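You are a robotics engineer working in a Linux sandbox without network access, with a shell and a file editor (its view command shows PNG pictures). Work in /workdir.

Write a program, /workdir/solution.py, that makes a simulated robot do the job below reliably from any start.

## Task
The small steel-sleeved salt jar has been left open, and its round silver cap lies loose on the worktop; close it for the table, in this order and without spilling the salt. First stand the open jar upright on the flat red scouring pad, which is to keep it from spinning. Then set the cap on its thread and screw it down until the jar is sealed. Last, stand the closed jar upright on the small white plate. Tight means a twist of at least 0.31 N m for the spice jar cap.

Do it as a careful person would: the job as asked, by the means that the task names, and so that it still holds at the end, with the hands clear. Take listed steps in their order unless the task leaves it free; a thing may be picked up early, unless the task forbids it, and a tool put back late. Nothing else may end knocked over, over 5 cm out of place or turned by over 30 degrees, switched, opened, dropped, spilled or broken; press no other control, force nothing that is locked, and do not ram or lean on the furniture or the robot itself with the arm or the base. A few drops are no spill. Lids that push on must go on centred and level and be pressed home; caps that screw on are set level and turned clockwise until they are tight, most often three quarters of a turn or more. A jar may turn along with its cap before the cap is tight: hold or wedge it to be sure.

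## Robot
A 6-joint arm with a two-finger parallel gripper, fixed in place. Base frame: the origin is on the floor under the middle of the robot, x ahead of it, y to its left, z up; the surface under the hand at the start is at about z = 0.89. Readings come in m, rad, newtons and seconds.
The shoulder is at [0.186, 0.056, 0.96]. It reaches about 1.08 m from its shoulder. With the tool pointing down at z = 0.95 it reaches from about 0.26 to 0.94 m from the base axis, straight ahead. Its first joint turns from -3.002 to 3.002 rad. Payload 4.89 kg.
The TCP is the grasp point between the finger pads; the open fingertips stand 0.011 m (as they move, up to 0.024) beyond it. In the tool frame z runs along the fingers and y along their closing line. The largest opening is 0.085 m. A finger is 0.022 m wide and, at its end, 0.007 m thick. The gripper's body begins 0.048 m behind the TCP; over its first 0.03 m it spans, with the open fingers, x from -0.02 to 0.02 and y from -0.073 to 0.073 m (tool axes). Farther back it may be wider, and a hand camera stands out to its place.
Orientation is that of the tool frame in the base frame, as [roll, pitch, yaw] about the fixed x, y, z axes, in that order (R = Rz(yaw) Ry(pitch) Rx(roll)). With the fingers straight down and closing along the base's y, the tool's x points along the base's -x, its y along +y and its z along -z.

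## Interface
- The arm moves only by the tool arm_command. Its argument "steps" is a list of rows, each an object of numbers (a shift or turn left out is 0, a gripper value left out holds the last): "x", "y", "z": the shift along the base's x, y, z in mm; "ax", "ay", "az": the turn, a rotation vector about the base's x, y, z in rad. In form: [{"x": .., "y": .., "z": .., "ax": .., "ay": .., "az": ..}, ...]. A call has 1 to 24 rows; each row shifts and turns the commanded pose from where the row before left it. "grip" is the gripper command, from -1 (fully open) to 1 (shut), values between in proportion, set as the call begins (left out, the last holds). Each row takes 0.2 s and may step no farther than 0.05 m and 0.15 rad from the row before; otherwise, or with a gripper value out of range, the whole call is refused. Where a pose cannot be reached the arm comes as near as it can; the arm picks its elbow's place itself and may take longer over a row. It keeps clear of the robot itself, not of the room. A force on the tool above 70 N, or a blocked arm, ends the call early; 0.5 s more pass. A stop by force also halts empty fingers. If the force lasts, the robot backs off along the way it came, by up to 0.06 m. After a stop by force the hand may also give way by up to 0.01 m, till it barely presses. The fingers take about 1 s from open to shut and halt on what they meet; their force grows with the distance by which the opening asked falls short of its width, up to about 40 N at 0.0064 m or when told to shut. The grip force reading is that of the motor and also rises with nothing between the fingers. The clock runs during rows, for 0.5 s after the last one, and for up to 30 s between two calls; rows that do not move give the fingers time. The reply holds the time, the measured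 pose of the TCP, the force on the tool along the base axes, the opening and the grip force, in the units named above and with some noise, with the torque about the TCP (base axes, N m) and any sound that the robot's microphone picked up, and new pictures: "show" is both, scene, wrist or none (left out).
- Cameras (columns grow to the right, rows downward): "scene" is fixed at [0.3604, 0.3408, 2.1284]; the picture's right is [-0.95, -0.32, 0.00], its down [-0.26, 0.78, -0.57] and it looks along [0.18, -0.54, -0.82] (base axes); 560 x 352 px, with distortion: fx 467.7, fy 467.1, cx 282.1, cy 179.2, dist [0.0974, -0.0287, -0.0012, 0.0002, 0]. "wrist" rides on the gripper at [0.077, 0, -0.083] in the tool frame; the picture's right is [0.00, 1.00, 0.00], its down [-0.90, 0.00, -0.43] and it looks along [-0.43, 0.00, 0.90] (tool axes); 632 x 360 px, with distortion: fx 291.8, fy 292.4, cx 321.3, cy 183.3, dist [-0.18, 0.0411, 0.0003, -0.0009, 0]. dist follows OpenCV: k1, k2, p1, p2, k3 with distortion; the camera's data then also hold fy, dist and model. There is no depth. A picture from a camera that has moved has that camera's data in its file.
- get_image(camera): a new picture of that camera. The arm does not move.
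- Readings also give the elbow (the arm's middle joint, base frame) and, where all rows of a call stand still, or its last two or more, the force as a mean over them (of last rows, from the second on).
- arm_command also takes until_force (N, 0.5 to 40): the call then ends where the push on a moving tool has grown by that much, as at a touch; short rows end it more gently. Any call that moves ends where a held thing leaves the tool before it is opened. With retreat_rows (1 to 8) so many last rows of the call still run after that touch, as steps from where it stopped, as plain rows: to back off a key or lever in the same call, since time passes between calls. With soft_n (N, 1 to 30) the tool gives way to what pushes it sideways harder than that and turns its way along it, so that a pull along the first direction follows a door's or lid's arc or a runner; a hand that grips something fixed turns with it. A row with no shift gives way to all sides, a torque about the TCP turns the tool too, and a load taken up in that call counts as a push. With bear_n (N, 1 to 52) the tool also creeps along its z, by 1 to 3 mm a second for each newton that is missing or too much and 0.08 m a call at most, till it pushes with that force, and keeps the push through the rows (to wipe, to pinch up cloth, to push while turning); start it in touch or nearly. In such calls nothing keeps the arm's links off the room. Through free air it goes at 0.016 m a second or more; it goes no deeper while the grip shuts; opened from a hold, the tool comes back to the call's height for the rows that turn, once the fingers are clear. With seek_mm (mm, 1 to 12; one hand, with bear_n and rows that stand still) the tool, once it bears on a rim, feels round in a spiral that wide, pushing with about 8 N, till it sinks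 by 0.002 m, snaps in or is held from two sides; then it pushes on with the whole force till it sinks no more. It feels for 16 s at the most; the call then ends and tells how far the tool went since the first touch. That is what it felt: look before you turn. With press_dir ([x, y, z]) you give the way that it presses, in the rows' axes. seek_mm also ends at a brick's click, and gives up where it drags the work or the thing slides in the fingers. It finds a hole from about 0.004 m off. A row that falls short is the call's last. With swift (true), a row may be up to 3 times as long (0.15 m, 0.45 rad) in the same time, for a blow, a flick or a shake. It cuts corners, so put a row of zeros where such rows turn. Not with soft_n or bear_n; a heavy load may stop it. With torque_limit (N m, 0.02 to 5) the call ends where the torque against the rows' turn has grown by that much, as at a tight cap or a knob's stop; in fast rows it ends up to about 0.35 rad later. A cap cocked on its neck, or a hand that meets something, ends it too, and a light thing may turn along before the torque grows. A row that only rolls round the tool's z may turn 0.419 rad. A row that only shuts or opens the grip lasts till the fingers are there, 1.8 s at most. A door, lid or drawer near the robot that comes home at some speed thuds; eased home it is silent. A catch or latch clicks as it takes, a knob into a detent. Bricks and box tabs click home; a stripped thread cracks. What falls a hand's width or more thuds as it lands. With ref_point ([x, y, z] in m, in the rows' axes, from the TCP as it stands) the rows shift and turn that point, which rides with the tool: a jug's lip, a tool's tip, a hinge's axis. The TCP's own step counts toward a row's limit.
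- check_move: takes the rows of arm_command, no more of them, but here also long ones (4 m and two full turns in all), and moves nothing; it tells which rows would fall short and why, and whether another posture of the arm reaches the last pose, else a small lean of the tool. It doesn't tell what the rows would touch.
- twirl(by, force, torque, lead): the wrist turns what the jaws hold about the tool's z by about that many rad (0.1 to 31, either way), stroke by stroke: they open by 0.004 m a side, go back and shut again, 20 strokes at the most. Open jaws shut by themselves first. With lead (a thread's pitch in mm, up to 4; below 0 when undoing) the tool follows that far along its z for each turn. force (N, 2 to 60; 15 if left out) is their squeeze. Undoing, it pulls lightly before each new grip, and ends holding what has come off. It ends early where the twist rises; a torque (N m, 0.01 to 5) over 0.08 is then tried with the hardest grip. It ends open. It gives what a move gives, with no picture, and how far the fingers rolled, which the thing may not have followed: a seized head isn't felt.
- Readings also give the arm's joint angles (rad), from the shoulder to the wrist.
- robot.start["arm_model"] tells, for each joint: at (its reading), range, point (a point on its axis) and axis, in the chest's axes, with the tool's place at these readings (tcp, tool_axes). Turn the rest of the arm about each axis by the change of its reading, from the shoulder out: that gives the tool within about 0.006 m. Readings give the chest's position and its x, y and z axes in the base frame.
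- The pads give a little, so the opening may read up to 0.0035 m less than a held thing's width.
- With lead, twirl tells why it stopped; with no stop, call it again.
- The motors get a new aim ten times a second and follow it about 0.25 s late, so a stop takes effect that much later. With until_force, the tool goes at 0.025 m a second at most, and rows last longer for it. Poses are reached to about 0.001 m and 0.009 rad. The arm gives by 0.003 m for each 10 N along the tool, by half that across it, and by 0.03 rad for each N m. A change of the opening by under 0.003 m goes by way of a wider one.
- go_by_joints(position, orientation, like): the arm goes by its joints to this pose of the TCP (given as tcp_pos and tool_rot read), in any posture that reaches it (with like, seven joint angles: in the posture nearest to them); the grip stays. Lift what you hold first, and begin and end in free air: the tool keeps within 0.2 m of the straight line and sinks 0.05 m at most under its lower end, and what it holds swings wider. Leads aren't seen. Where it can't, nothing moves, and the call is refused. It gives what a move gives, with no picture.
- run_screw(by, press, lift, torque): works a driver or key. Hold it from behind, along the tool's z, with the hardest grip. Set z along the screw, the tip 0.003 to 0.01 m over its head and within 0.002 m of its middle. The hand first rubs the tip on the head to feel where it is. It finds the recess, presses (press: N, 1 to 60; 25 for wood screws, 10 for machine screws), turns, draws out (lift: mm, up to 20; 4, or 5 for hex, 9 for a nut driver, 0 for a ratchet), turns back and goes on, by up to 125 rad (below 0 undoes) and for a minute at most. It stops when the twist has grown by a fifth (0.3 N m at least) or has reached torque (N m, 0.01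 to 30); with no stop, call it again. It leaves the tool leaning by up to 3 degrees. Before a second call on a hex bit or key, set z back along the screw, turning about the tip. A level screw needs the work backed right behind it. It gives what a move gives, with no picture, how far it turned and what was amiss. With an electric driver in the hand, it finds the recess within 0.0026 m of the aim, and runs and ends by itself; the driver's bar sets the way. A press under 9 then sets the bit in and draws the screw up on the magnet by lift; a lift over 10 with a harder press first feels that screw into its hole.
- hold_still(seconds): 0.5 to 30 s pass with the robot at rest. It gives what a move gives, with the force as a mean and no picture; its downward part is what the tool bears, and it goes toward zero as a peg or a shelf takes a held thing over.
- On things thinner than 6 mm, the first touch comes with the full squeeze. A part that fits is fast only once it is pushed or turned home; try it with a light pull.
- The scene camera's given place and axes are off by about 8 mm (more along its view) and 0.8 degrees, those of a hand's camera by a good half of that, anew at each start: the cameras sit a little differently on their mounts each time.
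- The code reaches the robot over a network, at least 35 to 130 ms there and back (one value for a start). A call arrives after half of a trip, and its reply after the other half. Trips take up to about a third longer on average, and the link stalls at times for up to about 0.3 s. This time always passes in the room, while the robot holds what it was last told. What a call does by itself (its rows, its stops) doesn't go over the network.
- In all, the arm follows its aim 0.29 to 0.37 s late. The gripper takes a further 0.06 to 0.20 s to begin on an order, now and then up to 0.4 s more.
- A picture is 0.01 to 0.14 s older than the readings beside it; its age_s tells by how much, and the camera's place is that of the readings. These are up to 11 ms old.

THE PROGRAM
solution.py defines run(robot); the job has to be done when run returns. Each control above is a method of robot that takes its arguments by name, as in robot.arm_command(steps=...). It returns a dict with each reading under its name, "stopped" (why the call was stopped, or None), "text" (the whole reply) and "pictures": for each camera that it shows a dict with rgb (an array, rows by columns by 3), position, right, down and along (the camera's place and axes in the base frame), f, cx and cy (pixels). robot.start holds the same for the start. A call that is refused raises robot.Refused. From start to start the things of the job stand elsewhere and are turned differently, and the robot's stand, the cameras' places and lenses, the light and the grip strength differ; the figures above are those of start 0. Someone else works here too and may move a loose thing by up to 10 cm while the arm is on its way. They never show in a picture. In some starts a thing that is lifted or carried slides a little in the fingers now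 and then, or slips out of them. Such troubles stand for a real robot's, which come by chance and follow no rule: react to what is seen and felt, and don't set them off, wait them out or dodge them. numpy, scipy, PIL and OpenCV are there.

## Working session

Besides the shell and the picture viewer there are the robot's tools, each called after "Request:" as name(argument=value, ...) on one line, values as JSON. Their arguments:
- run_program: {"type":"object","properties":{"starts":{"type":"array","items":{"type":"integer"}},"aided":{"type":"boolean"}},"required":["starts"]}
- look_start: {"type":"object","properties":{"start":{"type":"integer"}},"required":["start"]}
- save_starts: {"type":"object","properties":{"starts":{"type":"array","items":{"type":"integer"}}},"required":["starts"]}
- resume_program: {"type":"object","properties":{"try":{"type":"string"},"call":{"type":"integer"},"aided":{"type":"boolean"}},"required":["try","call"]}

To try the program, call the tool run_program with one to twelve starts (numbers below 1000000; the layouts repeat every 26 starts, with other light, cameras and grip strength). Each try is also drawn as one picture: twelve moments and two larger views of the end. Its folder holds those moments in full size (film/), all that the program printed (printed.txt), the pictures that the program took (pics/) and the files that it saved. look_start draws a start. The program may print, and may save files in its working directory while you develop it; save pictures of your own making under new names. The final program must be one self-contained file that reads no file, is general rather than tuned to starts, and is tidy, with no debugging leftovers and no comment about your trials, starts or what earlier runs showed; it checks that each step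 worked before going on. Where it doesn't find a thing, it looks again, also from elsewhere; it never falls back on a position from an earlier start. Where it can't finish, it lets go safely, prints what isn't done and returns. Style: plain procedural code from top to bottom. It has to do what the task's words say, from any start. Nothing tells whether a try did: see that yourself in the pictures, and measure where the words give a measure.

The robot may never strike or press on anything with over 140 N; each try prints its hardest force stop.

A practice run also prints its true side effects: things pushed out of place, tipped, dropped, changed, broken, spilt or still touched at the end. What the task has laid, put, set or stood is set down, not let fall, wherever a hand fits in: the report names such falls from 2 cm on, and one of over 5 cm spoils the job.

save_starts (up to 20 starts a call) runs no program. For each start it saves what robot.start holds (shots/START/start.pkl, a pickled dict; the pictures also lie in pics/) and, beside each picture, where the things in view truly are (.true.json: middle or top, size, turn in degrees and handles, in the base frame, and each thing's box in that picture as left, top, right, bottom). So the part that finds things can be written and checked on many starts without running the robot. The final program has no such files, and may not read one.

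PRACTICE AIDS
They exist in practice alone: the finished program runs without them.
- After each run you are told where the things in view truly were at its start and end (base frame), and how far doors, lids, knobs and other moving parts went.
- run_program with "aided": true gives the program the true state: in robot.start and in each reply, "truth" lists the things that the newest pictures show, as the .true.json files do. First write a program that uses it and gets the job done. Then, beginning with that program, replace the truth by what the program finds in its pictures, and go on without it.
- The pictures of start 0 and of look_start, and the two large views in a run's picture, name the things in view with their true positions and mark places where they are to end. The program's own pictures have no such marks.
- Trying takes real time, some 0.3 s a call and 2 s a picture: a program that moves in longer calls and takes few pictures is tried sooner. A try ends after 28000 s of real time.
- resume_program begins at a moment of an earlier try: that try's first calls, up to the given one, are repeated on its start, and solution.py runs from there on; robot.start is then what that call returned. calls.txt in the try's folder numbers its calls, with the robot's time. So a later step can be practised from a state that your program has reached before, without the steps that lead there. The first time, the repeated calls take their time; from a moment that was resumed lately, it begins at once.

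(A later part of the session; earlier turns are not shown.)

View /tmp/m707.png

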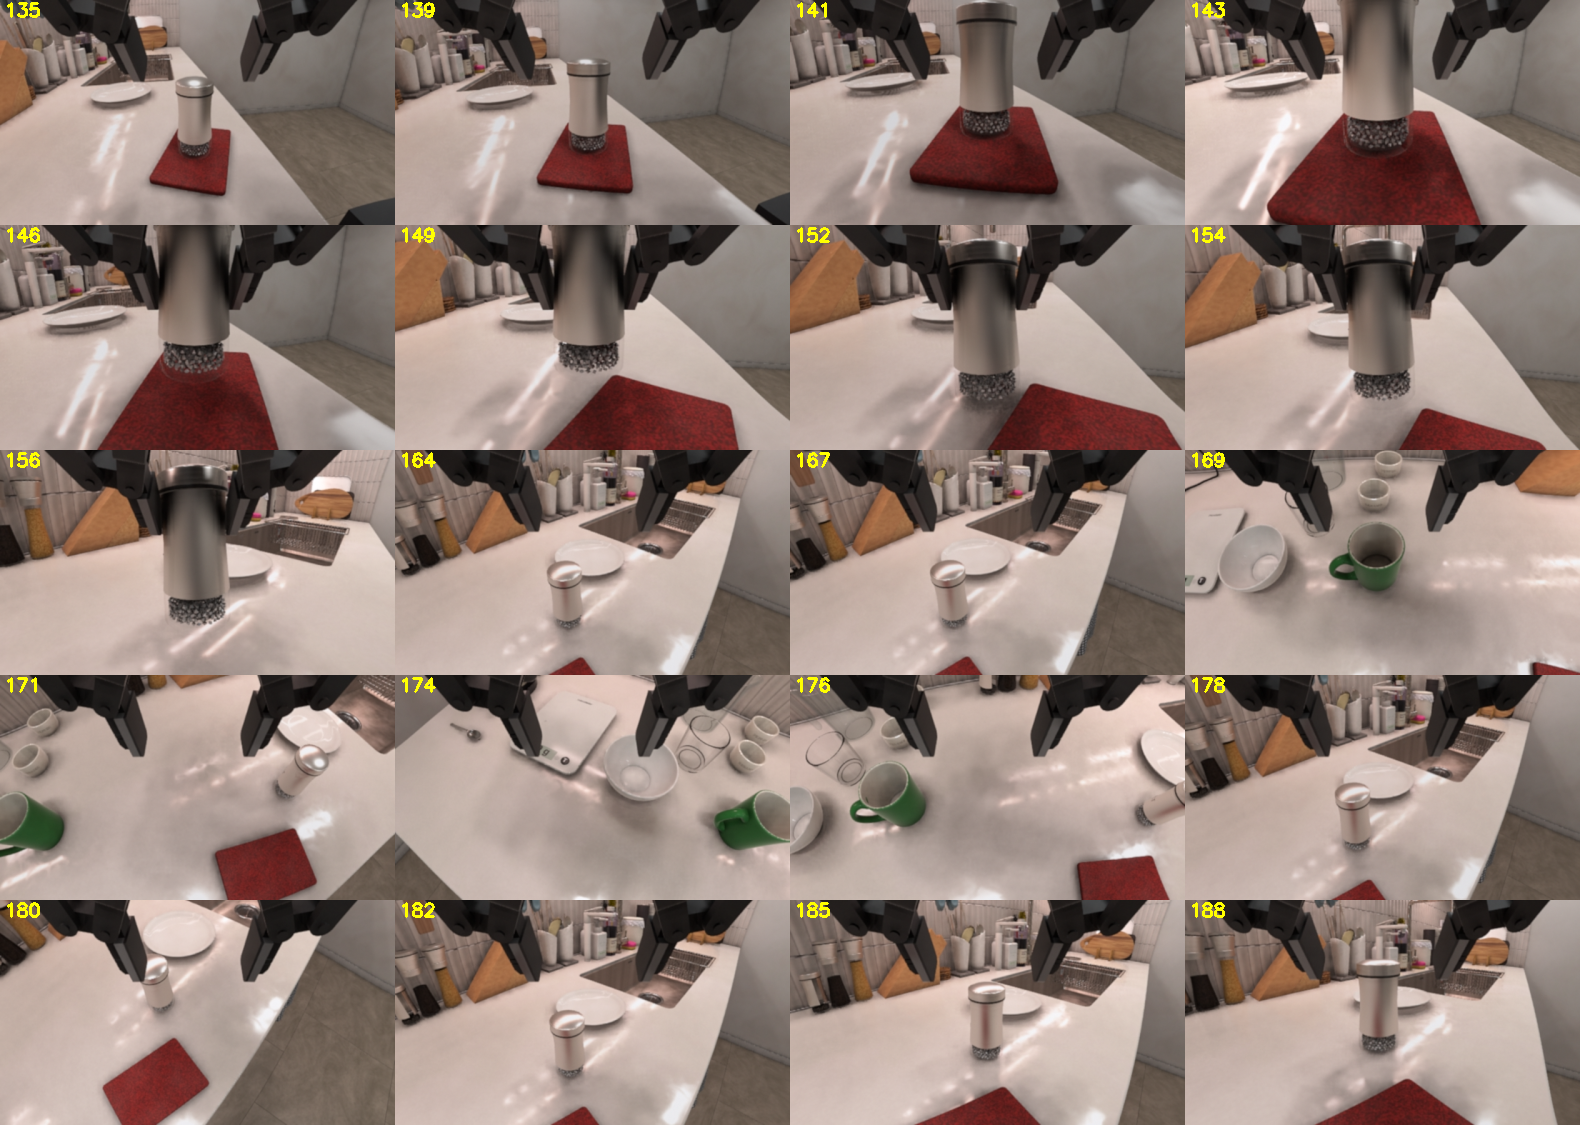

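Request:
run_program(starts=[712,713,714,715,716,717,718,719,720,721,722,723])

```text
start 712: the program ran to its end; ended at 277 s after 183 calls; force stops 0; side effects: none; picture: runs/057_start712/film.png
truly, at the start (base frame, m): rock salt jar middle [0.937, -0.096, 0.938], turned 133.0 degrees; scouring pad middle [0.724, -0.427, 0.895], turned -17.0 degrees; side plate middle [0.481, -0.491, 0.9], turned 21.0 degrees; mug middle [0.63, 0.07, 0.937], turned 110.0 degrees; cereal bowl middle [0.64, 0.27, 0.921], turned -90.0 degrees; ladle middle [0.793, -0.114, 1.326], turned -38.0 degrees; tumbler middle [0.75, 0.18, 0.936], turned -90.0 degrees; spice jar cap middle [0.54, -0.13, 0.897], turned -90.0 degrees; serving spoon middle [0.796, -0.151, 1.323], turned -38.0 degrees; kitchen scale tare button middle [0.604, 0.405, 0.909], slid to -0.0 (shut 0.0, open 0.002); narrow turner middle [0.794, -0.199, 1.327], turned -38.0 degrees
truly, at the end (base frame, m): rock salt jar middle [0.484, -0.486, 0.944], turned 95.0 degrees; scouring pad middle [0.724, -0.429, 0.895], turned -17.0 degrees; side plate middle [0.481, -0.491, 0.9], turned 21.0 degrees; spice jar cap middle [0.484, -0.486, 1.0], turned 3.0 degrees
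truly, parts that move: kitchen scale tare button slides from 0 (shut) to 2 (open) mm: -0 at the start, -0 to -0 on the way, -0 at the end; sesame mill head turns from 0 (shut) to 360 (open) degrees: -0 at the start, -0 to -0 on the way, -0 at the end; pepper mill head turns from 0 (shut) to 360 (open) degrees: 0 at the start, 0 to 0 on the way, 0 at the end; cutlery drawer slides from 0 (shut) to 420 (open) mm: 0 at the start, 0 to 0 on the way, 0 at the end; strip light switch turns from -5 (shut) to 5 (open) degrees: 5 at the start, 5 to 5 on the way, 5 at the end
The jar is closed and stands on the plate.

start 713: the program ran to its end; ended at 194 s after 132 calls; force stops 0; side effects: none; picture: runs/057_start713/film.png
truly, at the start (base frame, m): rock salt jar middle [1.011, -0.009, 0.938], turned -22.0 degrees; scouring pad middle [0.743, -0.123, 0.895], turned -12.0 degrees; side plate middle [0.677, -0.573, 0.9], turned 106.0 degrees; cereal bowl middle [0.69, 0.32, 0.921], turned -90.0 degrees; kitchen scale tare button middle [0.654, 0.455, 0.909], slid to -0.0 (shut 0.0, open 0.002); mug middle [0.68, 0.12, 0.937], turned 110.0 degrees; tumbler middle [0.8, 0.23, 0.936], turned -90.0 degrees; kitchen scale middle [0.74, 0.51, 0.899], turned -90.0 degrees
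truly, at the end (base frame, m): rock salt jar middle [0.678, -0.572, 0.944], turned -61.0 degrees; scouring pad middle [0.745, -0.124, 0.895], turned -13.0 degrees; side plate middle [0.677, -0.573, 0.9], turned 106.0 degrees; spice jar cap middle [0.678, -0.572, 1.0], turned 81.0 degrees; rubber glove middle [0.84, -0.5, 1.285], its own corners [[0.772, -0.461, 1.217], [0.775, -0.48, 1.226], [0.899, -0.534, 1.149], [0.875, -0.508, 1.449]], 15% lying open; rubber glove middle [0.862, -0.487, 1.285], its own corners [[0.796, -0.444, 1.217], [0.827, -0.479, 1.448], [0.926, -0.512, 1.149], [0.905, -0.494, 1.234]], 16% lying open; cotton glove middle [0.835, -0.384, 1.342], its own corners [[0.781, -0.334, 1.339], [0.797, -0.365, 1.267], [0.872, -0.426, 1.265], [0.861, -0.397, 1.436]], 22% lying open; wooden spatula middle [0.845, -0.245, 1.285], turned -38.0 degrees; palm scrubber middle [0.836, -0.282, 1.36], turned -150.0 degrees
truly, parts that move: kitchen scale tare button slides from 0 (shut) to 2 (open) mm: -0 at the start, -0 to -0 on the way, -0 at the end; pepper mill head turns from 0 (shut) to 360 (open) degrees: 0 at the start, 0 to 0 on the way, 0 at the end; sesame mill head turns from 0 (shut) to 360 (open) degrees: -0 at the start, -0 to -0 on the way, -0 at the end; long tongs arm turns from 0 (shut) to 4 (open) degrees: -0 at the start, -0 to -0 on the way, -0 at the end; small tongs arm turns from 0 (shut) to 3 (open) degrees: -0 at the start, -0 to -0 on the way, -0 at the end
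The jar is closed and stands on the plate.

start 714: the program ran to its end; ended at 221 s after 159 calls; force stops 0; side effects: none; picture: runs/057_start714/film.png
truly, at the start (base frame, m): rock salt jar middle [0.907, -0.086, 0.938], turned 111.0 degrees; scouring pad middle [0.71, -0.176, 0.895], turned -3.0 degrees; side plate middle [0.673, -0.535, 0.9], turned 125.0 degrees; wooden spatula middle [0.795, -0.295, 1.285], turned -38.0 degrees; palm scrubber middle [0.786, -0.332, 1.36], turned -150.0 degrees; wide turner middle [0.796, -0.244, 1.32], turned -38.0 degrees; cotton glove middle [0.785, -0.434, 1.342], its own corners [[0.731, -0.384, 1.339], [0.747, -0.415, 1.267], [0.822, -0.476, 1.265], [0.811, -0.447, 1.436]], 22% lying open; palm scrubber middle [0.804, -0.363, 1.352], turned -150.0 degrees; narrow turner middle [0.794, -0.199, 1.327], turned -38.0 degrees; serving spoon middle [0.796, -0.151, 1.323], turned -38.0 degrees; spice jar cap middle [0.54, -0.13, 0.897], turned -90.0 degrees; cotton glove middle [0.817, -0.43, 1.342], its own corners [[0.78, -0.388, 1.265], [0.791, -0.417, 1.436], [0.871, -0.48, 1.339], [0.855, -0.449, 1.267]], 23% lying open; ladle middle [0.793, -0.114, 1.326], turned -38.0 degrees; rubber glove middle [0.79, -0.55, 1.285], its own corners [[0.722, -0.511, 1.217], [0.725, -0.53, 1.226], [0.849, -0.584, 1.149], [0.825, -0.558, 1.449]], 15% lying open; rubber glove middle [0.812, -0.537, 1.285], its own corners [[0.746, -0.494, 1.217], [0.777, -0.529, 1.448], [0.876, -0.562, 1.149], [0.855, -0.544, 1.234]], 16% lying open
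truly, at the end (base frame, m): rock salt jar middle [0.673, -0.534, 0.944], turned 66.0 degrees; scouring pad middle [0.71, -0.178, 0.895], turned -4.0 degrees; side plate middle [0.673, -0.535, 0.9], turned 125.0 degrees; spice jar cap middle [0.673, -0.534, 1.0], turned 82.0 degrees; wooden spatula middle [0.795, -0.295, 1.285], turned -38.0 degrees; rubber glove middle [0.79, -0.55, 1.285], its own corners [[0.722, -0.511, 1.217], [0.725, -0.53, 1.226], [0.849, -0.584, 1.149], [0.825, -0.558, 1.449]], 15% lying open; cotton glove middle [0.785, -0.434, 1.342], its own corners [[0.731, -0.384, 1.339], [0.747, -0.415, 1.267], [0.822, -0.476, 1.265], [0.811, -0.447, 1.436]], 22% lying open; wide turner middle [0.796, -0.244, 1.32], turned -38.0 degrees; palm scrubber middle [0.786, -0.332, 1.36], turned -150.0 degrees; rubber glove middle [0.812, -0.537, 1.285], its own corners [[0.746, -0.494, 1.217], [0.777, -0.529, 1.448], [0.876, -0.562, 1.149], [0.855, -0.544, 1.234]], 16% lying open; palm scrubber middle [0.804, -0.363, 1.352], turned -150.0 degrees; cotton glove middle [0.817, -0.43, 1.342], its own corners [[0.78, -0.388, 1.265], [0.791, -0.417, 1.436], [0.871, -0.48, 1.339], [0.855, -0.449, 1.267]], 23% lying open; narrow turner middle [0.794, -0.199, 1.327], turned -38.0 degrees; sesame mill head middle [0.94, -0.307, 1.053], turned to -0.0 degrees (shut 0.0, open 360.0); slotted wooden block middle [0.93, -0.475, 0.985], turned -90.0 degrees
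truly, parts that move: pepper mill head turns from 0 (shut) to 360 (open) degrees: 0 at the start, 0 to 0 on the way, 0 at the end; sesame mill head turns from 0 (shut) to 360 (open) degrees: -0 at the start, -0 to -0 on the way, -0 at the end; kitchen scale tare button slides from 0 (shut) to 2 (open) mm: -0 at the start, -0 to -0 on the way, -0 at the end
The jar is closed and stands on the plate.

start 715: the program ran to its end; ended at 201 s after 127 calls; force stops 0; side effects: none; picture: runs/057_start715/film.png
truly, at the start (base frame, m): rock salt jar middle [0.885, -0.038, 0.938], turned -91.0 degrees; scouring pad middle [0.556, -0.188, 0.895], turned 175.0 degrees; side plate middle [0.489, -0.469, 0.9], turned -172.0 degrees; cereal bowl middle [0.64, 0.32, 0.921], turned -90.0 degrees; mug middle [0.63, 0.12, 0.937], turned 110.0 degrees; kitchen scale tare button middle [0.604, 0.455, 0.909], slid to -0.0 (shut 0.0, open 0.002); tumbler middle [0.75, 0.23, 0.936], turned -90.0 degrees; kitchen scale middle [0.69, 0.51, 0.899], turned -90.0 degrees; sesame pinch pot middle [0.81, 0.11, 0.913], turned -90.0 degrees; cutlery drawer middle [0.551, 0.277, 0.75], slid to 0.0 (shut 0.0, open 0.42); measuring jug middle [0.9, 0.25, 0.962], turned 90.0 degrees
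truly, at the end (base frame, m): rock salt jar middle [0.488, -0.468, 0.944], turned -118.0 degrees; scouring pad middle [0.558, -0.189, 0.895], turned 175.0 degrees; side plate middle [0.489, -0.469, 0.9], turned -172.0 degrees; spice jar cap middle [0.488, -0.468, 1.0], turned -159.0 degrees
truly, parts that move: kitchen scale tare button slides from 0 (shut) to 2 (open) mm: -0 at the start, -0 to -0 on the way, -0 at the end; cutlery drawer slides from 0 (shut) to 420 (open) mm: 0 at the start, 0 to 0 on the way, 0 at the end; pepper mill head turns from 0 (shut) to 360 (open) degrees: 0 at the start, 0 to 0 on the way, 0 at the end; sesame mill head turns from 0 (shut) to 360 (open) degrees: -0 at the start, -0 to -0 on the way, -0 at the end
The jar is closed and stands on the plate.

start 716: the program ran to its end; ended at 180 s after 124 calls; force stops 0; side effects: none; picture: runs/057_start716/film.png
truly, at the start (base frame, m): rock salt jar middle [0.894, -0.072, 0.938], turned -24.0 degrees; scouring pad middle [0.674, -0.284, 0.895], turned 19.0 degrees; side plate middle [0.727, -0.572, 0.9], turned -172.0 degrees; mug middle [0.63, 0.07, 0.937], turned 110.0 degrees; cereal bowl middle [0.64, 0.27, 0.921], turned -90.0 degrees; spice jar cap middle [0.54, -0.13, 0.897], turned -90.0 degrees; tumbler middle [0.75, 0.18, 0.936], turned -90.0 degrees; ladle middle [0.793, -0.114, 1.326], turned -38.0 degrees; serving spoon middle [0.796, -0.151, 1.323], turned -38.0 degrees; kitchen scale tare button middle [0.604, 0.405, 0.909], slid to -0.0 (shut 0.0, open 0.002)
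truly, at the end (base frame, m): rock salt jar middle [0.727, -0.57, 0.944], turned -39.0 degrees; scouring pad middle [0.675, -0.284, 0.895], turned 18.0 degrees; side plate middle [0.727, -0.572, 0.9], turned -172.0 degrees; spice jar cap middle [0.727, -0.57, 1.0], turned 9.0 degrees; rubber glove middle [0.79, -0.549, 1.285], its own corners [[0.722, -0.511, 1.217], [0.725, -0.53, 1.226], [0.849, -0.584, 1.149], [0.825, -0.557, 1.449]], 15% lying open; wooden spatula middle [0.795, -0.295, 1.285], turned -38.0 degrees; rubber glove middle [0.812, -0.536, 1.285], its own corners [[0.746, -0.494, 1.217], [0.777, -0.529, 1.448], [0.876, -0.561, 1.149], [0.855, -0.543, 1.234]], 16% lying open; cotton glove middle [0.785, -0.434, 1.342], its own corners [[0.731, -0.384, 1.339], [0.747, -0.415, 1.267], [0.822, -0.476, 1.265], [0.811, -0.447, 1.436]], 22% lying open; palm scrubber middle [0.804, -0.363, 1.352], turned -150.0 degrees; palm scrubber middle [0.786, -0.332, 1.36], turned -150.0 degrees; wide turner middle [0.796, -0.244, 1.32], turned -38.0 degrees; cotton glove middle [0.817, -0.43, 1.342], its own corners [[0.78, -0.388, 1.265], [0.791, -0.417, 1.436], [0.871, -0.48, 1.339], [0.855, -0.449, 1.267]], 23% lying open; slotted wooden block middle [0.93, -0.475, 0.985], turned -90.0 degrees; sesame mill head middle [0.94, -0.306, 1.053], turned to -0.0 degrees (shut 0.0, open 360.0); narrow turner middle [0.794, -0.199, 1.327], turned -38.0 degrees; sesame mill middle [0.94, -0.306, 0.959], turned -90.0 degrees
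truly, parts that move: kitchen scale tare button slides from 0 (shut) to 2 (open) mm: -0 at the start, -0 to -0 on the way, -0 at the end; pepper mill head turns from 0 (shut) to 360 (open) degrees: 0 at the start, 0 to 0 on the way, 0 at the end; sesame mill head turns from 0 (shut) to 360 (open) degrees: -0 at the start, -0 to -0 on the way, -0 at the end; strip light switch turns from -5 (shut) to 5 (open) degrees: 5 at the start, 5 to 5 on the way, 5 at the end; small tongs arm turns from 0 (shut) to 3 (open) degrees: -0 at the start, -0 to -0 on the way, -0 at the end
The jar is closed and stands on the plate.

start 717: the program ran to its end; ended at 256 s after 176 calls; force stops 0; side effects: none; picture: runs/057_start717/film.png
truly, at the start (base frame, m): rock salt jar middle [0.956, -0.061, 0.938], turned -68.0 degrees; scouring pad middle [0.752, -0.184, 0.895], turned -52.0 degrees; side plate middle [0.528, -0.589, 0.9], turned 34.0 degrees; spice jar cap middle [0.59, -0.13, 0.897], turned -90.0 degrees; wooden spatula middle [0.845, -0.295, 1.285], turned -38.0 degrees; wide turner middle [0.846, -0.244, 1.32], turned -38.0 degrees; narrow turner middle [0.844, -0.199, 1.327], turned -38.0 degrees; palm scrubber middle [0.836, -0.332, 1.36], turned -150.0 degrees; serving spoon middle [0.846, -0.151, 1.323], turned -38.0 degrees; palm scrubber middle [0.854, -0.363, 1.352], turned -150.0 degrees; ladle middle [0.843, -0.114, 1.326], turned -38.0 degrees; cotton glove middle [0.835, -0.434, 1.342], its own corners [[0.781, -0.384, 1.339], [0.797, -0.415, 1.267], [0.872, -0.476, 1.265], [0.861, -0.447, 1.436]], 22% lying open; cotton glove middle [0.867, -0.43, 1.342], its own corners [[0.83, -0.388, 1.265], [0.841, -0.417, 1.436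], [0.921, -0.48, 1.339], [0.905, -0.449, 1.267]], 23% lying open
truly, at the end (base frame, m): rock salt jar middle [0.529, -0.586, 0.944], turned -96.0 degrees; scouring pad middle [0.755, -0.187, 0.895], turned -53.0 degrees; side plate middle [0.528, -0.589, 0.9], turned 34.0 degrees; spice jar cap middle [0.529, -0.586, 1.0], turned 94.0 degrees
truly, parts that move: pepper mill head turns from 0 (shut) to 360 (open) degrees: 0 at the start, 0 to 0 on the way, 0 at the end; sesame mill head turns from 0 (shut) to 360 (open) degrees: -0 at the start, -0 to -0 on the way, -0 at the end; cutlery drawer slides from 0 (shut) to 420 (open) mm: 0 at the start, 0 to 0 on the way, 0 at the end; strip light switch turns from -5 (shut) to 5 (open) degrees: 5 at the start, 5 to 5 on the way, 5 at the end
The jar is closed and stands on the plate.

start 718: the program ran to its end; ended at 224 s after 151 calls; force stops 0; side effects: none; picture: runs/057_start718/film.png
truly, at the start (base frame, m): rock salt jar middle [0.894, -0.157, 0.938], turned 19.0 degrees; scouring pad middle [0.752, -0.236, 0.895], turned -54.0 degrees; side plate middle [0.389, -0.616, 0.9], turned -178.0 degrees; spice jar cap middle [0.54, -0.18, 0.897], turned -90.0 degrees; wooden spatula middle [0.795, -0.345, 1.285], turned -38.0 degrees; wide turner middle [0.796, -0.294, 1.32], turned -38.0 degrees; palm scrubber middle [0.786, -0.382, 1.36], turned -150.0 degrees; narrow turner middle [0.794, -0.249, 1.327], turned -38.0 degrees; palm scrubber middle [0.804, -0.413, 1.352], turned -150.0 degrees; cotton glove middle [0.785, -0.484, 1.342], its own corners [[0.731, -0.434, 1.339], [0.747, -0.465, 1.267], [0.822, -0.526, 1.265], [0.811, -0.497, 1.436]], 22% lying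 open; serving spoon middle [0.796, -0.201, 1.323], turned -38.0 degrees; ladle middle [0.793, -0.164, 1.326], turned -38.0 degrees; cotton glove middle [0.817, -0.48, 1.342], its own corners [[0.78, -0.438, 1.265], [0.791, -0.467, 1.436], [0.871, -0.53, 1.339], [0.855, -0.499, 1.267]], 23% lying open; rubber glove middle [0.79, -0.6, 1.285], its own corners [[0.722, -0.561, 1.217], [0.725, -0.58, 1.226], [0.848, -0.634, 1.149], [0.825, -0.608, 1.449]], 15% lying open; rubber glove middle [0.812, -0.587, 1.285], its own corners [[0.746, -0.544, 1.217], [0.777, -0.579, 1.448], [0.876, -0.612, 1.149], [0.855, -0.594, 1.234]], 16% lying open
truly, at the end (base frame, m): rock salt jar middle [0.389, -0.616, 0.944], turned -28.0 degrees; scouring pad middle [0.753, -0.236, 0.895], turned -55.0 degrees; side plate middle [0.389, -0.616, 0.9], turned -178.0 degrees; spice jar cap middle [0.389, -0.616, 1.0], turned 90.0 degrees
truly, parts that move: pepper mill head turns from 0 (shut) to 360 (open) degrees: 0 at the start, 0 to 0 on the way, 0 at the end; sesame mill head turns from 0 (shut) to 360 (open) degrees: -0 at the start, -0 to -0 on the way, -0 at the end
The jar is closed and stands on the plate.

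start 719: the program ran to its end; ended at 187 s after 123 calls; force stops 0; side effects: none; picture: runs/057_start719/film.png
truly, at the start (base frame, m): rock salt jar middle [0.904, -0.149, 0.938], turned 66.0 degrees; scouring pad middle [0.684, -0.314, 0.895], turned 132.0 degrees; side plate middle [0.614, -0.63, 0.9], turned -49.0 degrees; mug middle [0.63, 0.02, 0.937], turned 110.0 degrees; cereal bowl middle [0.64, 0.22, 0.921], turned -90.0 degrees; tumbler middle [0.75, 0.13, 0.936], turned -90.0 degrees; kitchen scale tare button middle [0.604, 0.355, 0.909], slid to -0.0 (shut 0.0, open 0.002); ladle middle [0.793, -0.164, 1.326], turned -38.0 degrees
truly, at the end (base frame, m): rock salt jar middle [0.613, -0.627, 0.944], turned 23.0 degrees; scouring pad middle [0.684, -0.317, 0.895], turned 131.0 degrees; side plate middle [0.614, -0.63, 0.9], turned -49.0 degrees; spice jar cap middle [0.613, -0.627, 1.0], turned -25.0 degrees; wooden spatula middle [0.795, -0.345, 1.285], turned -38.0 degrees; rubber glove middle [0.79, -0.6, 1.285], its own corners [[0.722, -0.561, 1.217], [0.725, -0.58, 1.226], [0.848, -0.634, 1.149], [0.825, -0.608, 1.449]], 15% lying open; cotton glove middle [0.785, -0.484, 1.342], its own corners [[0.731, -0.434, 1.339], [0.747, -0.465, 1.267], [0.822, -0.526, 1.265], [0.811, -0.497, 1.436]], 22% lying open; rubber glove middle [0.812, -0.587, 1.285], its own corners [[0.746, -0.544, 1.217], [0.777, -0.579, 1.448], [0.876, -0.612, 1.149], [0.855, -0.594, 1.234]], 16% lying open; palm scrubber middle [0.786, -0.382, 1.36], turned -150.0 degrees; palm scrubber middle [0.804, -0.413, 1.352], turned -150.0 degrees; wide turner middle [0.796, -0.294, 1.32], turned -38.0 degrees; cotton glove middle [0.817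, -0.48, 1.342], its own corners [[0.78, -0.438, 1.265], [0.791, -0.467, 1.436], [0.871, -0.53, 1.339], [0.855, -0.499, 1.267]], 23% lying open
truly, parts that move: kitchen scale tare button slides from 0 (shut) to 2 (open) mm: -0 at the start, -0 to -0 on the way, -0 at the end; pepper mill head turns from 0 (shut) to 360 (open) degrees: 0 at the start, 0 to 0 on the way, 0 at the end; sesame mill head turns from 0 (shut) to 360 (open) degrees: -0 at the start, -0 to -0 on the way, -0 at the end; cutlery drawer slides from 0 (shut) to 420 (open) mm: 0 at the start, 0 to 0 on the way, 0 at the end; small tongs arm turns from 0 (shut) to 3 (open) degrees: -0 at the start, -0 to -0 on the way, -0 at the end
The jar is closed and stands on the plate.

start 720: the program ran to its end; ended at 199 s after 130 calls; force stops 0; side effects: none; picture: runs/057_start720/film.png
truly, at the start (base frame, m): rock salt jar middle [0.915, -0.141, 0.938], turned -178.0 degrees; scouring pad middle [0.463, -0.358, 0.895], turned -138.0 degrees; side plate middle [0.587, -0.576, 0.9], turned 170.0 degrees; spice jar cap middle [0.59, -0.18, 0.897], turned -90.0 degrees
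truly, at the end (base frame, m): rock salt jar middle [0.587, -0.574, 0.944], turned 120.0 degrees; scouring pad middle [0.464, -0.358, 0.895], turned -138.0 degrees; side plate middle [0.587, -0.576, 0.9], turned 170.0 degrees; spice jar cap middle [0.587, -0.574, 1.0], turned 16.0 degrees
truly, parts that move: kitchen scale tare button slides from 0 (shut) to 2 (open) mm: -0 at the start, -0 to -0 on the way, -0 at the end; pepper mill head turns from 0 (shut) to 360 (open) degrees: 0 at the start, 0 to 0 on the way, 0 at the end; sesame mill head turns from 0 (shut) to 360 (open) degrees: -0 at the start, -0 to -0 on the way, -0 at the end; small tongs arm turns from 0 (shut) to 3 (open) degrees: -0 at the start, -0 to -0 on the way, -0 at the end
The jar is closed and stands on the plate.

start 721: the program ran to its end; ended at 209 s after 135 calls; force stops 0; side effects: none; picture: runs/057_start721/film.png
truly, at the start (base frame, m): rock salt jar middle [0.884, -0.155, 0.938], turned 161.0 degrees; scouring pad middle [0.394, -0.301, 0.895], turned 108.0 degrees; side plate middle [0.53, -0.649, 0.9], turned 79.0 degrees; spice jar cap middle [0.54, -0.18, 0.897], turned -90.0 degrees; ladle middle [0.793, -0.164, 1.326], turned -38.0 degrees; serving spoon middle [0.796, -0.201, 1.323], turned -38.0 degrees; narrow turner middle [0.794, -0.249, 1.327], turned -38.0 degrees; mug middle [0.63, 0.02, 0.937], turned 110.0 degrees; wide turner middle [0.796, -0.294, 1.32], turned -38.0 degrees; wooden spatula middle [0.795, -0.345, 1.285], turned -38.0 degrees; palm scrubber middle [0.786, -0.382, 1.36], turned -150.0 degrees; palm scrubber middle [0.804, -0.413, 1.352], turned -150.0 degrees
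truly, at the end (base frame, m): rock salt jar middle [0.529, -0.649, 0.944], turned 104.0 degrees; scouring pad middle [0.395, -0.303, 0.895], turned 107.0 degrees; side plate middle [0.53, -0.649, 0.9], turned 79.0 degrees; spice jar cap middle [0.529, -0.649, 1.0], turned 49.0 degrees
truly, parts that move: pepper mill head turns from 0 (shut) to 360 (open) degrees: 0 at the start, 0 to 0 on the way, 0 at the end; cutlery drawer slides from 0 (shut) to 420 (open) mm: 0 at the start, 0 to 0 on the way, 0 at the end; sesame mill head turns from 0 (shut) to 360 (open) degrees: -0 at the start, -0 to -0 on the way, -0 at the end; small tongs arm turns from 0 (shut) to 3 (open) degrees: -0 at the start, -0 to -0 on the way, -0 at the end
The jar is closed and stands on the plate.

start 722: the program ran to its end; ended at 214 s after 132 calls; force stops 0; side effects: none; picture: runs/057_start722/film.png
truly, at the start (base frame, m): rock salt jar middle [1.004, -0.028, 0.938], turned -101.0 degrees; scouring pad middle [0.423, -0.248, 0.895], turned 19.0 degrees; side plate middle [0.704, -0.515, 0.9], turned -10.0 degrees; mug middle [0.68, 0.12, 0.937], turned 110.0 degrees; spice jar cap middle [0.59, -0.08, 0.897], turned -90.0 degrees; ladle middle [0.843, -0.064, 1.326], turned -38.0 degrees; serving spoon middle [0.846, -0.101, 1.323], turned -38.0 degrees; narrow turner middle [0.844, -0.149, 1.327], turned -38.0 degrees; wide turner middle [0.846, -0.194, 1.32], turned -38.0 degrees; cereal bowl middle [0.69, 0.32, 0.921], turned -90.0 degrees; tumbler middle [0.8, 0.23, 0.936], turned -90.0 degrees; sesame pinch pot middle [0.86, 0.11, 0.913], turned -90.0 degrees; wooden spatula middle [0.845, -0.245, 1.285], turned -38.0 degrees
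truly, at the end (base frame, m): rock salt jar middle [0.703, -0.517, 0.944], turned -150.0 degrees; scouring pad middle [0.424, -0.249, 0.895], turned 19.0 degrees; side plate middle [0.704, -0.515, 0.9], turned -10.0 degrees; spice jar cap middle [0.703, -0.517, 1.0], turned 59.0 degrees; rubber glove middle [0.84, -0.5, 1.285], its own corners [[0.772, -0.461, 1.217], [0.775, -0.48, 1.226], [0.899, -0.534, 1.149], [0.875, -0.508, 1.449]], 15% lying open; wooden spatula middle [0.845, -0.245, 1.285], turned -38.0 degrees; rubber glove middle [0.862, -0.487, 1.285], its own corners [[0.796, -0.444, 1.217], [0.827, -0.479, 1.448], [0.926, -0.512, 1.149], [0.905, -0.494, 1.234]], 16% lying open; cotton glove middle [0.835, -0.384, 1.342], its own corners [[0.781, -0.334, 1.339], [0.797, -0.365, 1.267], [0.872, -0.426, 1.265], [0.861, -0.397, 1.436]], 22% lying open; palm scrubber middle [0.836, -0.282, 1.36], turned -150.0 degrees; palm scrubber middle [0.854, -0.313, 1.352], turned -150.0 degrees; wide turner middle [0.846, -0.194, 1.32], turned -38.0 degrees; cotton glove middle [0.867, -0.38, 1.342], its own corners [[0.83, -0.338, 1.265], [0.841, -0.367, 1.436], [0.921, -0.43, 1.339], [0.905, -0.399, 1.267]], 23% lying open
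truly, parts that move: pepper mill head turns from 0 (shut) to 360 (open) degrees: 0 at the start, 0 to 0 on the way, 0 at the end; sesame mill head turns from 0 (shut) to 360 (open) degrees: -0 at the start, -0 to -0 on the way, -0 at the end; long tongs arm turns from 0 (shut) to 4 (open) degrees: -0 at the start, -0 to -0 on the way, -0 at the end; small tongs arm turns from 0 (shut) to 3 (open) degrees: -0 at the start, -0 to -0 on the way, -0 at the end
The jar is closed and stands on the plate.

start 723: the program ran to its end; ended at 183 s after 123 calls; force stops 0; side effects: none; picture: runs/057_start723/film.png
truly, at the start (base frame, m): rock salt jar middle [0.947, -0.023, 0.938], turned 148.0 degrees; scouring pad middle [0.749, -0.055, 0.895], turned 81.0 degrees; side plate middle [0.687, -0.526, 0.9], turned 47.0 degrees; spice jar cap middle [0.59, -0.08, 0.897], turned -90.0 degrees; wooden spatula middle [0.845, -0.245, 1.285], turned -38.0 degrees; palm scrubber middle [0.836, -0.282, 1.36], turned -150.0 degrees; wide turner middle [0.846, -0.194, 1.32], turned -38.0 degrees; cotton glove middle [0.835, -0.384, 1.342], its own corners [[0.781, -0.334, 1.339], [0.797, -0.365, 1.267], [0.872, -0.426, 1.265], [0.861, -0.397, 1.436]], 22% lying open
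truly, at the end (base frame, m): rock salt jar middle [0.687, -0.524, 0.944], turned 126.0 degrees; scouring pad middle [0.751, -0.054, 0.895], turned 81.0 degrees; side plate middle [0.687, -0.526, 0.9], turned 47.0 degrees; spice jar cap middle [0.687, -0.524, 1.0], turned 72.0 degrees; rubber glove middle [0.84, -0.5, 1.285], its own corners [[0.772, -0.461, 1.217], [0.775, -0.48, 1.226], [0.899, -0.534, 1.149], [0.875, -0.508, 1.449]], 15% lying open; wooden spatula middle [0.845, -0.245, 1.285], turned -38.0 degrees; rubber glove middle [0.862, -0.487, 1.285], its own corners [[0.796, -0.444, 1.217], [0.827, -0.479, 1.448], [0.926, -0.512, 1.149], [0.905, -0.494, 1.234]], 16% lying open; cotton glove middle [0.835, -0.384, 1.342], its own corners [[0.781, -0.334, 1.339], [0.797, -0.365, 1.267], [0.872, -0.426, 1.265], [0.861, -0.397, 1.436]], 22% lying open; palm scrubber middle [0.836, -0.282, 1.36], turned -150.0 degrees; palm scrubber middle [0.854, -0.313, 1.352], turned -150.0 degrees; wide turner middle [0.846, -0.194, 1.32], turned -38.0 degrees; cotton glove middle [0.867, -0.38, 1.342], its own corners [[0.83, -0.338, 1.265], [0.841, -0.367, 1.436], [0.921, -0.43, 1.339], [0.905, -0.399, 1.267]], 23% lying open
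truly, parts that move: pepper mill head turns from 0 (shut) to 360 (open) degrees: 0 at the start, 0 to 0 on the way, 0 at the end; sesame mill head turns from 0 (shut) to 360 (open) degrees: -0 at the start, -0 to -0 on the way, -0 at the end; small tongs arm turns from 0 (shut) to 3 (open) degrees: -0 at the start, -0 to -0 on the way, -0 at the end
The jar is closed and stands on the plate.
```

Request:
run_program(starts=[724,725])

```text
start 724: the program ran to its end; ended at 233 s after 147 calls; force stops 0; side effects: none; picture: runs/058_start724/film.png
truly, at the start (base frame, m): rock salt jar middle [0.966, -0.097, 0.938], turned 95.0 degrees; scouring pad middle [0.538, -0.333, 0.895], turned 11.0 degrees; side plate middle [0.462, -0.516, 0.9], turned 83.0 degrees
truly, at the end (base frame, m): rock salt jar middle [0.461, -0.516, 0.944], turned 67.0 degrees; scouring pad middle [0.541, -0.335, 0.895], turned 11.0 degrees; side plate middle [0.462, -0.516, 0.9], turned 83.0 degrees; spice jar cap middle [0.461, -0.516, 1.0], turned -119.0 degrees
truly, parts that move: sesame mill head turns from 0 (shut) to 360 (open) degrees: -0 at the start, -0 to -0 on the way, -0 at the end; pepper mill head turns from 0 (shut) to 360 (open) degrees: 0 at the start, 0 to 0 on the way, 0 at the end
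The jar is closed and stands on the plate.

start 725: the program ran to its end; ended at 203 s after 128 calls; force stops 0; side effects: none; picture: runs/058_start725/film.png
truly, at the start (base frame, m): rock salt jar middle [0.869, -0.097, 0.938], turned -123.0 degrees; scouring pad middle [0.442, -0.304, 0.895], turned 14.0 degrees; side plate middle [0.382, -0.561, 0.9], turned -21.0 degrees; wooden spatula middle [0.795, -0.295, 1.285], turned -38.0 degrees; wide turner middle [0.796, -0.244, 1.32], turned -38.0 degrees; spice jar cap middle [0.54, -0.13, 0.897], turned -90.0 degrees; palm scrubber middle [0.786, -0.332, 1.36], turned -150.0 degrees; narrow turner middle [0.794, -0.199, 1.327], turned -38.0 degrees; palm scrubber middle [0.804, -0.363, 1.352], turned -150.0 degrees; serving spoon middle [0.796, -0.151, 1.323], turned -38.0 degrees; cotton glove middle [0.785, -0.434, 1.342], its own corners [[0.731, -0.384, 1.339], [0.747, -0.415, 1.267], [0.822, -0.476, 1.265], [0.811, -0.447, 1.436]], 22% lying open; ladle middle [0.793, -0.114, 1.326], turned -38.0 degrees; cotton glove middle [0.817, -0.43, 1.342], its own corners [[0.78, -0.388, 1.265], [0.791, -0.417, 1.436], [0.871, -0.48, 1.339], [0.855, -0.449, 1.267]], 23% lying open; rubber glove middle [0.79, -0.549, 1.285], its own corners [[0.722, -0.511, 1.217], [0.725, -0.53, 1.226], [0.849, -0.584, 1.149], [0.825, -0.557, 1.449]], 15% lying open; rubber glove middle [0.812, -0.536, 1.285], its own corners [[0.746, -0.494, 1.217], [0.777, -0.529, 1.448], [0.876, -0.561, 1.149], [0.855, -0.543, 1.234]], 16% lying open
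truly, at the end (base frame, m): rock salt jar middle [0.382, -0.559, 0.944], turned 159.0 degrees; scouring pad middle [0.442, -0.306, 0.895], turned 13.0 degrees; side plate middle [0.382, -0.561, 0.9], turned -21.0 degrees; spice jar cap middle [0.382, -0.559, 1.0], turned 13.0 degrees
truly, parts that move: pepper mill head turns from 0 (shut) to 360 (open) degrees: 0 at the start, 0 to 0 on the way, 0 at the end; sesame mill head turns from 0 (shut) to 360 (open) degrees: -0 at the start, -0 to -0 on the way, -0 at the end
The jar is closed and stands on the plate.
```

```bash
cd /workdir && python3 - <<'E'
import cv2,numpy as np,glob
ds=sorted(glob.glob('runs/05[678]_start7*'),key=lambda s:int(s[-3:]))
ims=[]
for d in ds:
    f=sorted(glob.glob(d+'/pics/*_wrist.png'))[-1]
    im=cv2.imread(f)[::-1,::-1][0:330,150:480].copy(); im=cv2.resize(im,(228,228),interpolation=cv2.INTER_AREA)
    cv2.putText(im,d[-3:],(4,220),0,0.6,(0,0,255),2); ims.append(im)
while len(ims)%7: ims.append(np.zeros_like(ims[0]))
cv2.imwrite('/tmp/ends.png',np.vstack([np.hstack(ims[i:i+7]) for i in range(0,len(ims),7)]))
print(len(ds))
for d in ds: print(d[-3:],open(d+'/printed.txt').read().strip()[:100], len(glob.glob(d+'/pics/*.png')))
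E
```

```text
26
700 The jar is closed and stands on the plate. 47
701 The jar is closed and stands on the plate. 46
702 The jar is closed and stands on the plate. 54
703 The jar is closed and stands on the plate. 46
704 The jar is closed and stands on the plate. 47
705 The jar is closed and stands on the plate. 54
706 The jar is closed and stands on the plate. 45
707 The jar is closed and stands on the plate. 70
708 The jar is closed and stands on the plate. 49
709 The jar is closed and stands on the plate. 56
710 The jar is closed and stands on the plate. 45
711 The jar is closed and stands on the plate. 51
712 The jar is closed and stands on the plate. 64
713 The jar is closed and stands on the plate. 50
714 The jar is closed and stands on the plate. 58
715 The jar is closed and stands on the plate. 45
716 The jar is closed and stands on the plate. 44
717 The jar is closed and stands on the plate. 60
718 The jar is closed and stands on the plate. 53
719 The jar is closed and stands on the plate. 45
720 The jar is closed and stands on the plate. 48
721 The jar is closed and stands on the plate. 48
722 The jar is closed and stands on the plate. 49
723 The jar is closed and stands on the plate. 44
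724 The jar is closed and stands on the plate. 51
725 The jar is closed and stands on the plate. 46
```

View /tmp/ends.png

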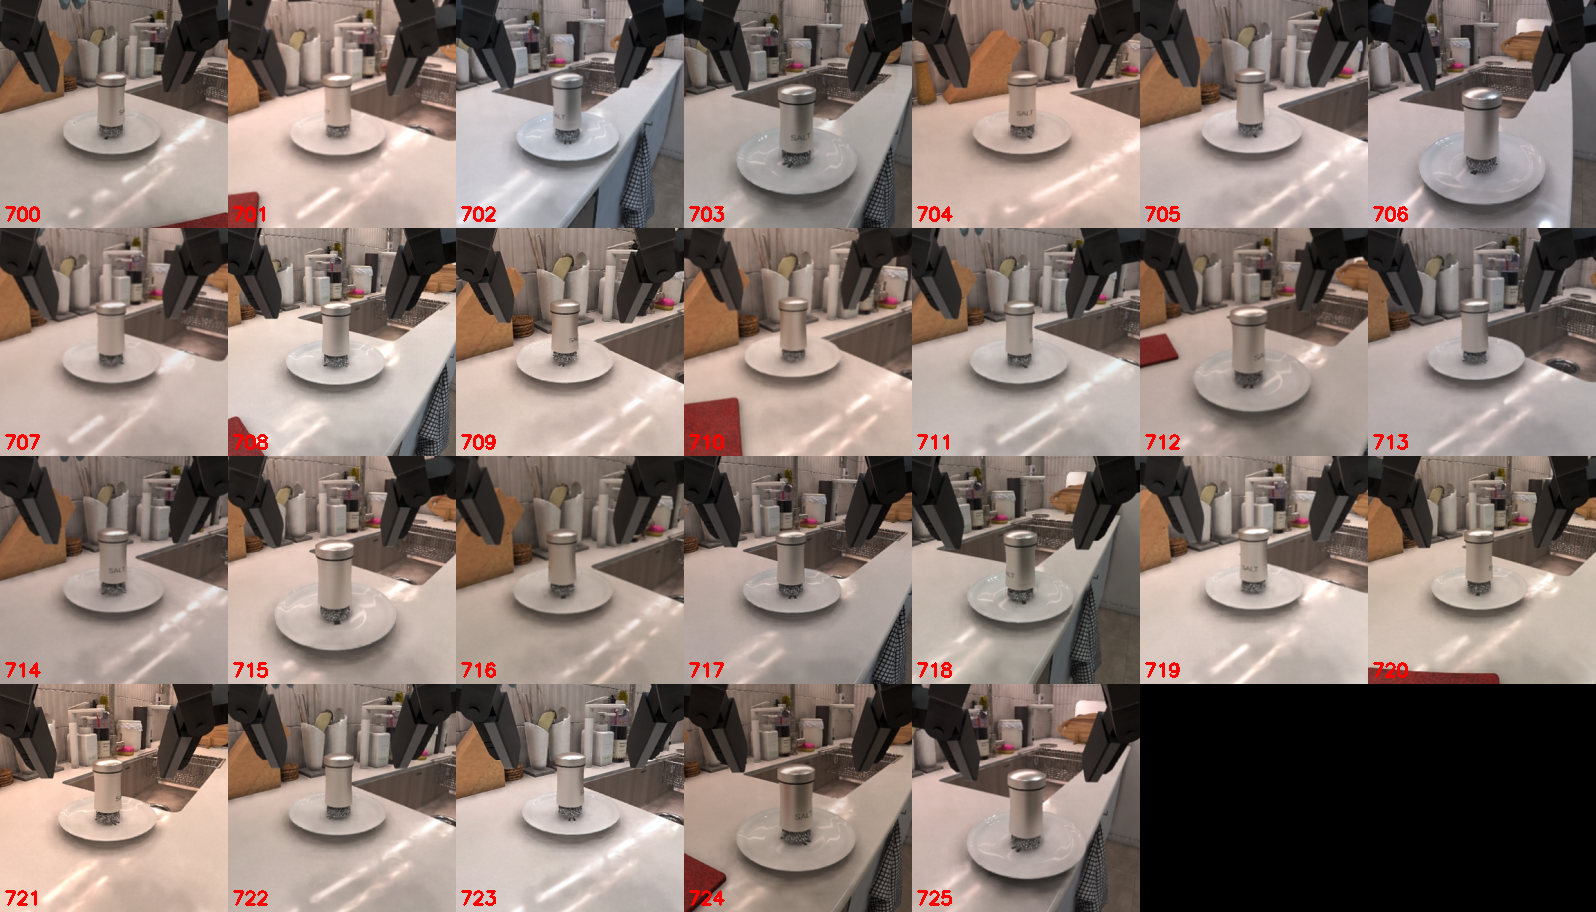

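```bash
cd /workdir && python3 - <<'E'
import cv2,numpy as np,glob
for grp,name in (((712,717),'a'),((709,714),'b'),((705,718),'c'),((702,724),'d')):
    rows=[]
    for s in grp:
        d=glob.glob(f'runs/05[678]_start{s}')[0]
        fs=sorted(glob.glob(d+'/pics/*_wrist.png'))[7:]
        ims=[]
        for f in fs:
            im=cv2.imread(f)[::-1,::-1][:,136:496].copy(); im=cv2.resize(im,(132,132),interpolation=cv2.INTER_AREA)
            cv2.putText(im,f'{s}:'+f.split('/')[-1][:3],(2,128),0,0.4,(0,255,255),1); ims.append(im)
        while len(ims)%14: ims.append(np.zeros_like(ims[0]))
        rows+=[np.hstack(ims[i:i+14]) for i in range(0,len(ims),14)]
    cv2.imwrite(f'/tmp/seq_{name}.png',np.vstack(rows))
E
```

```text
(no output)
```

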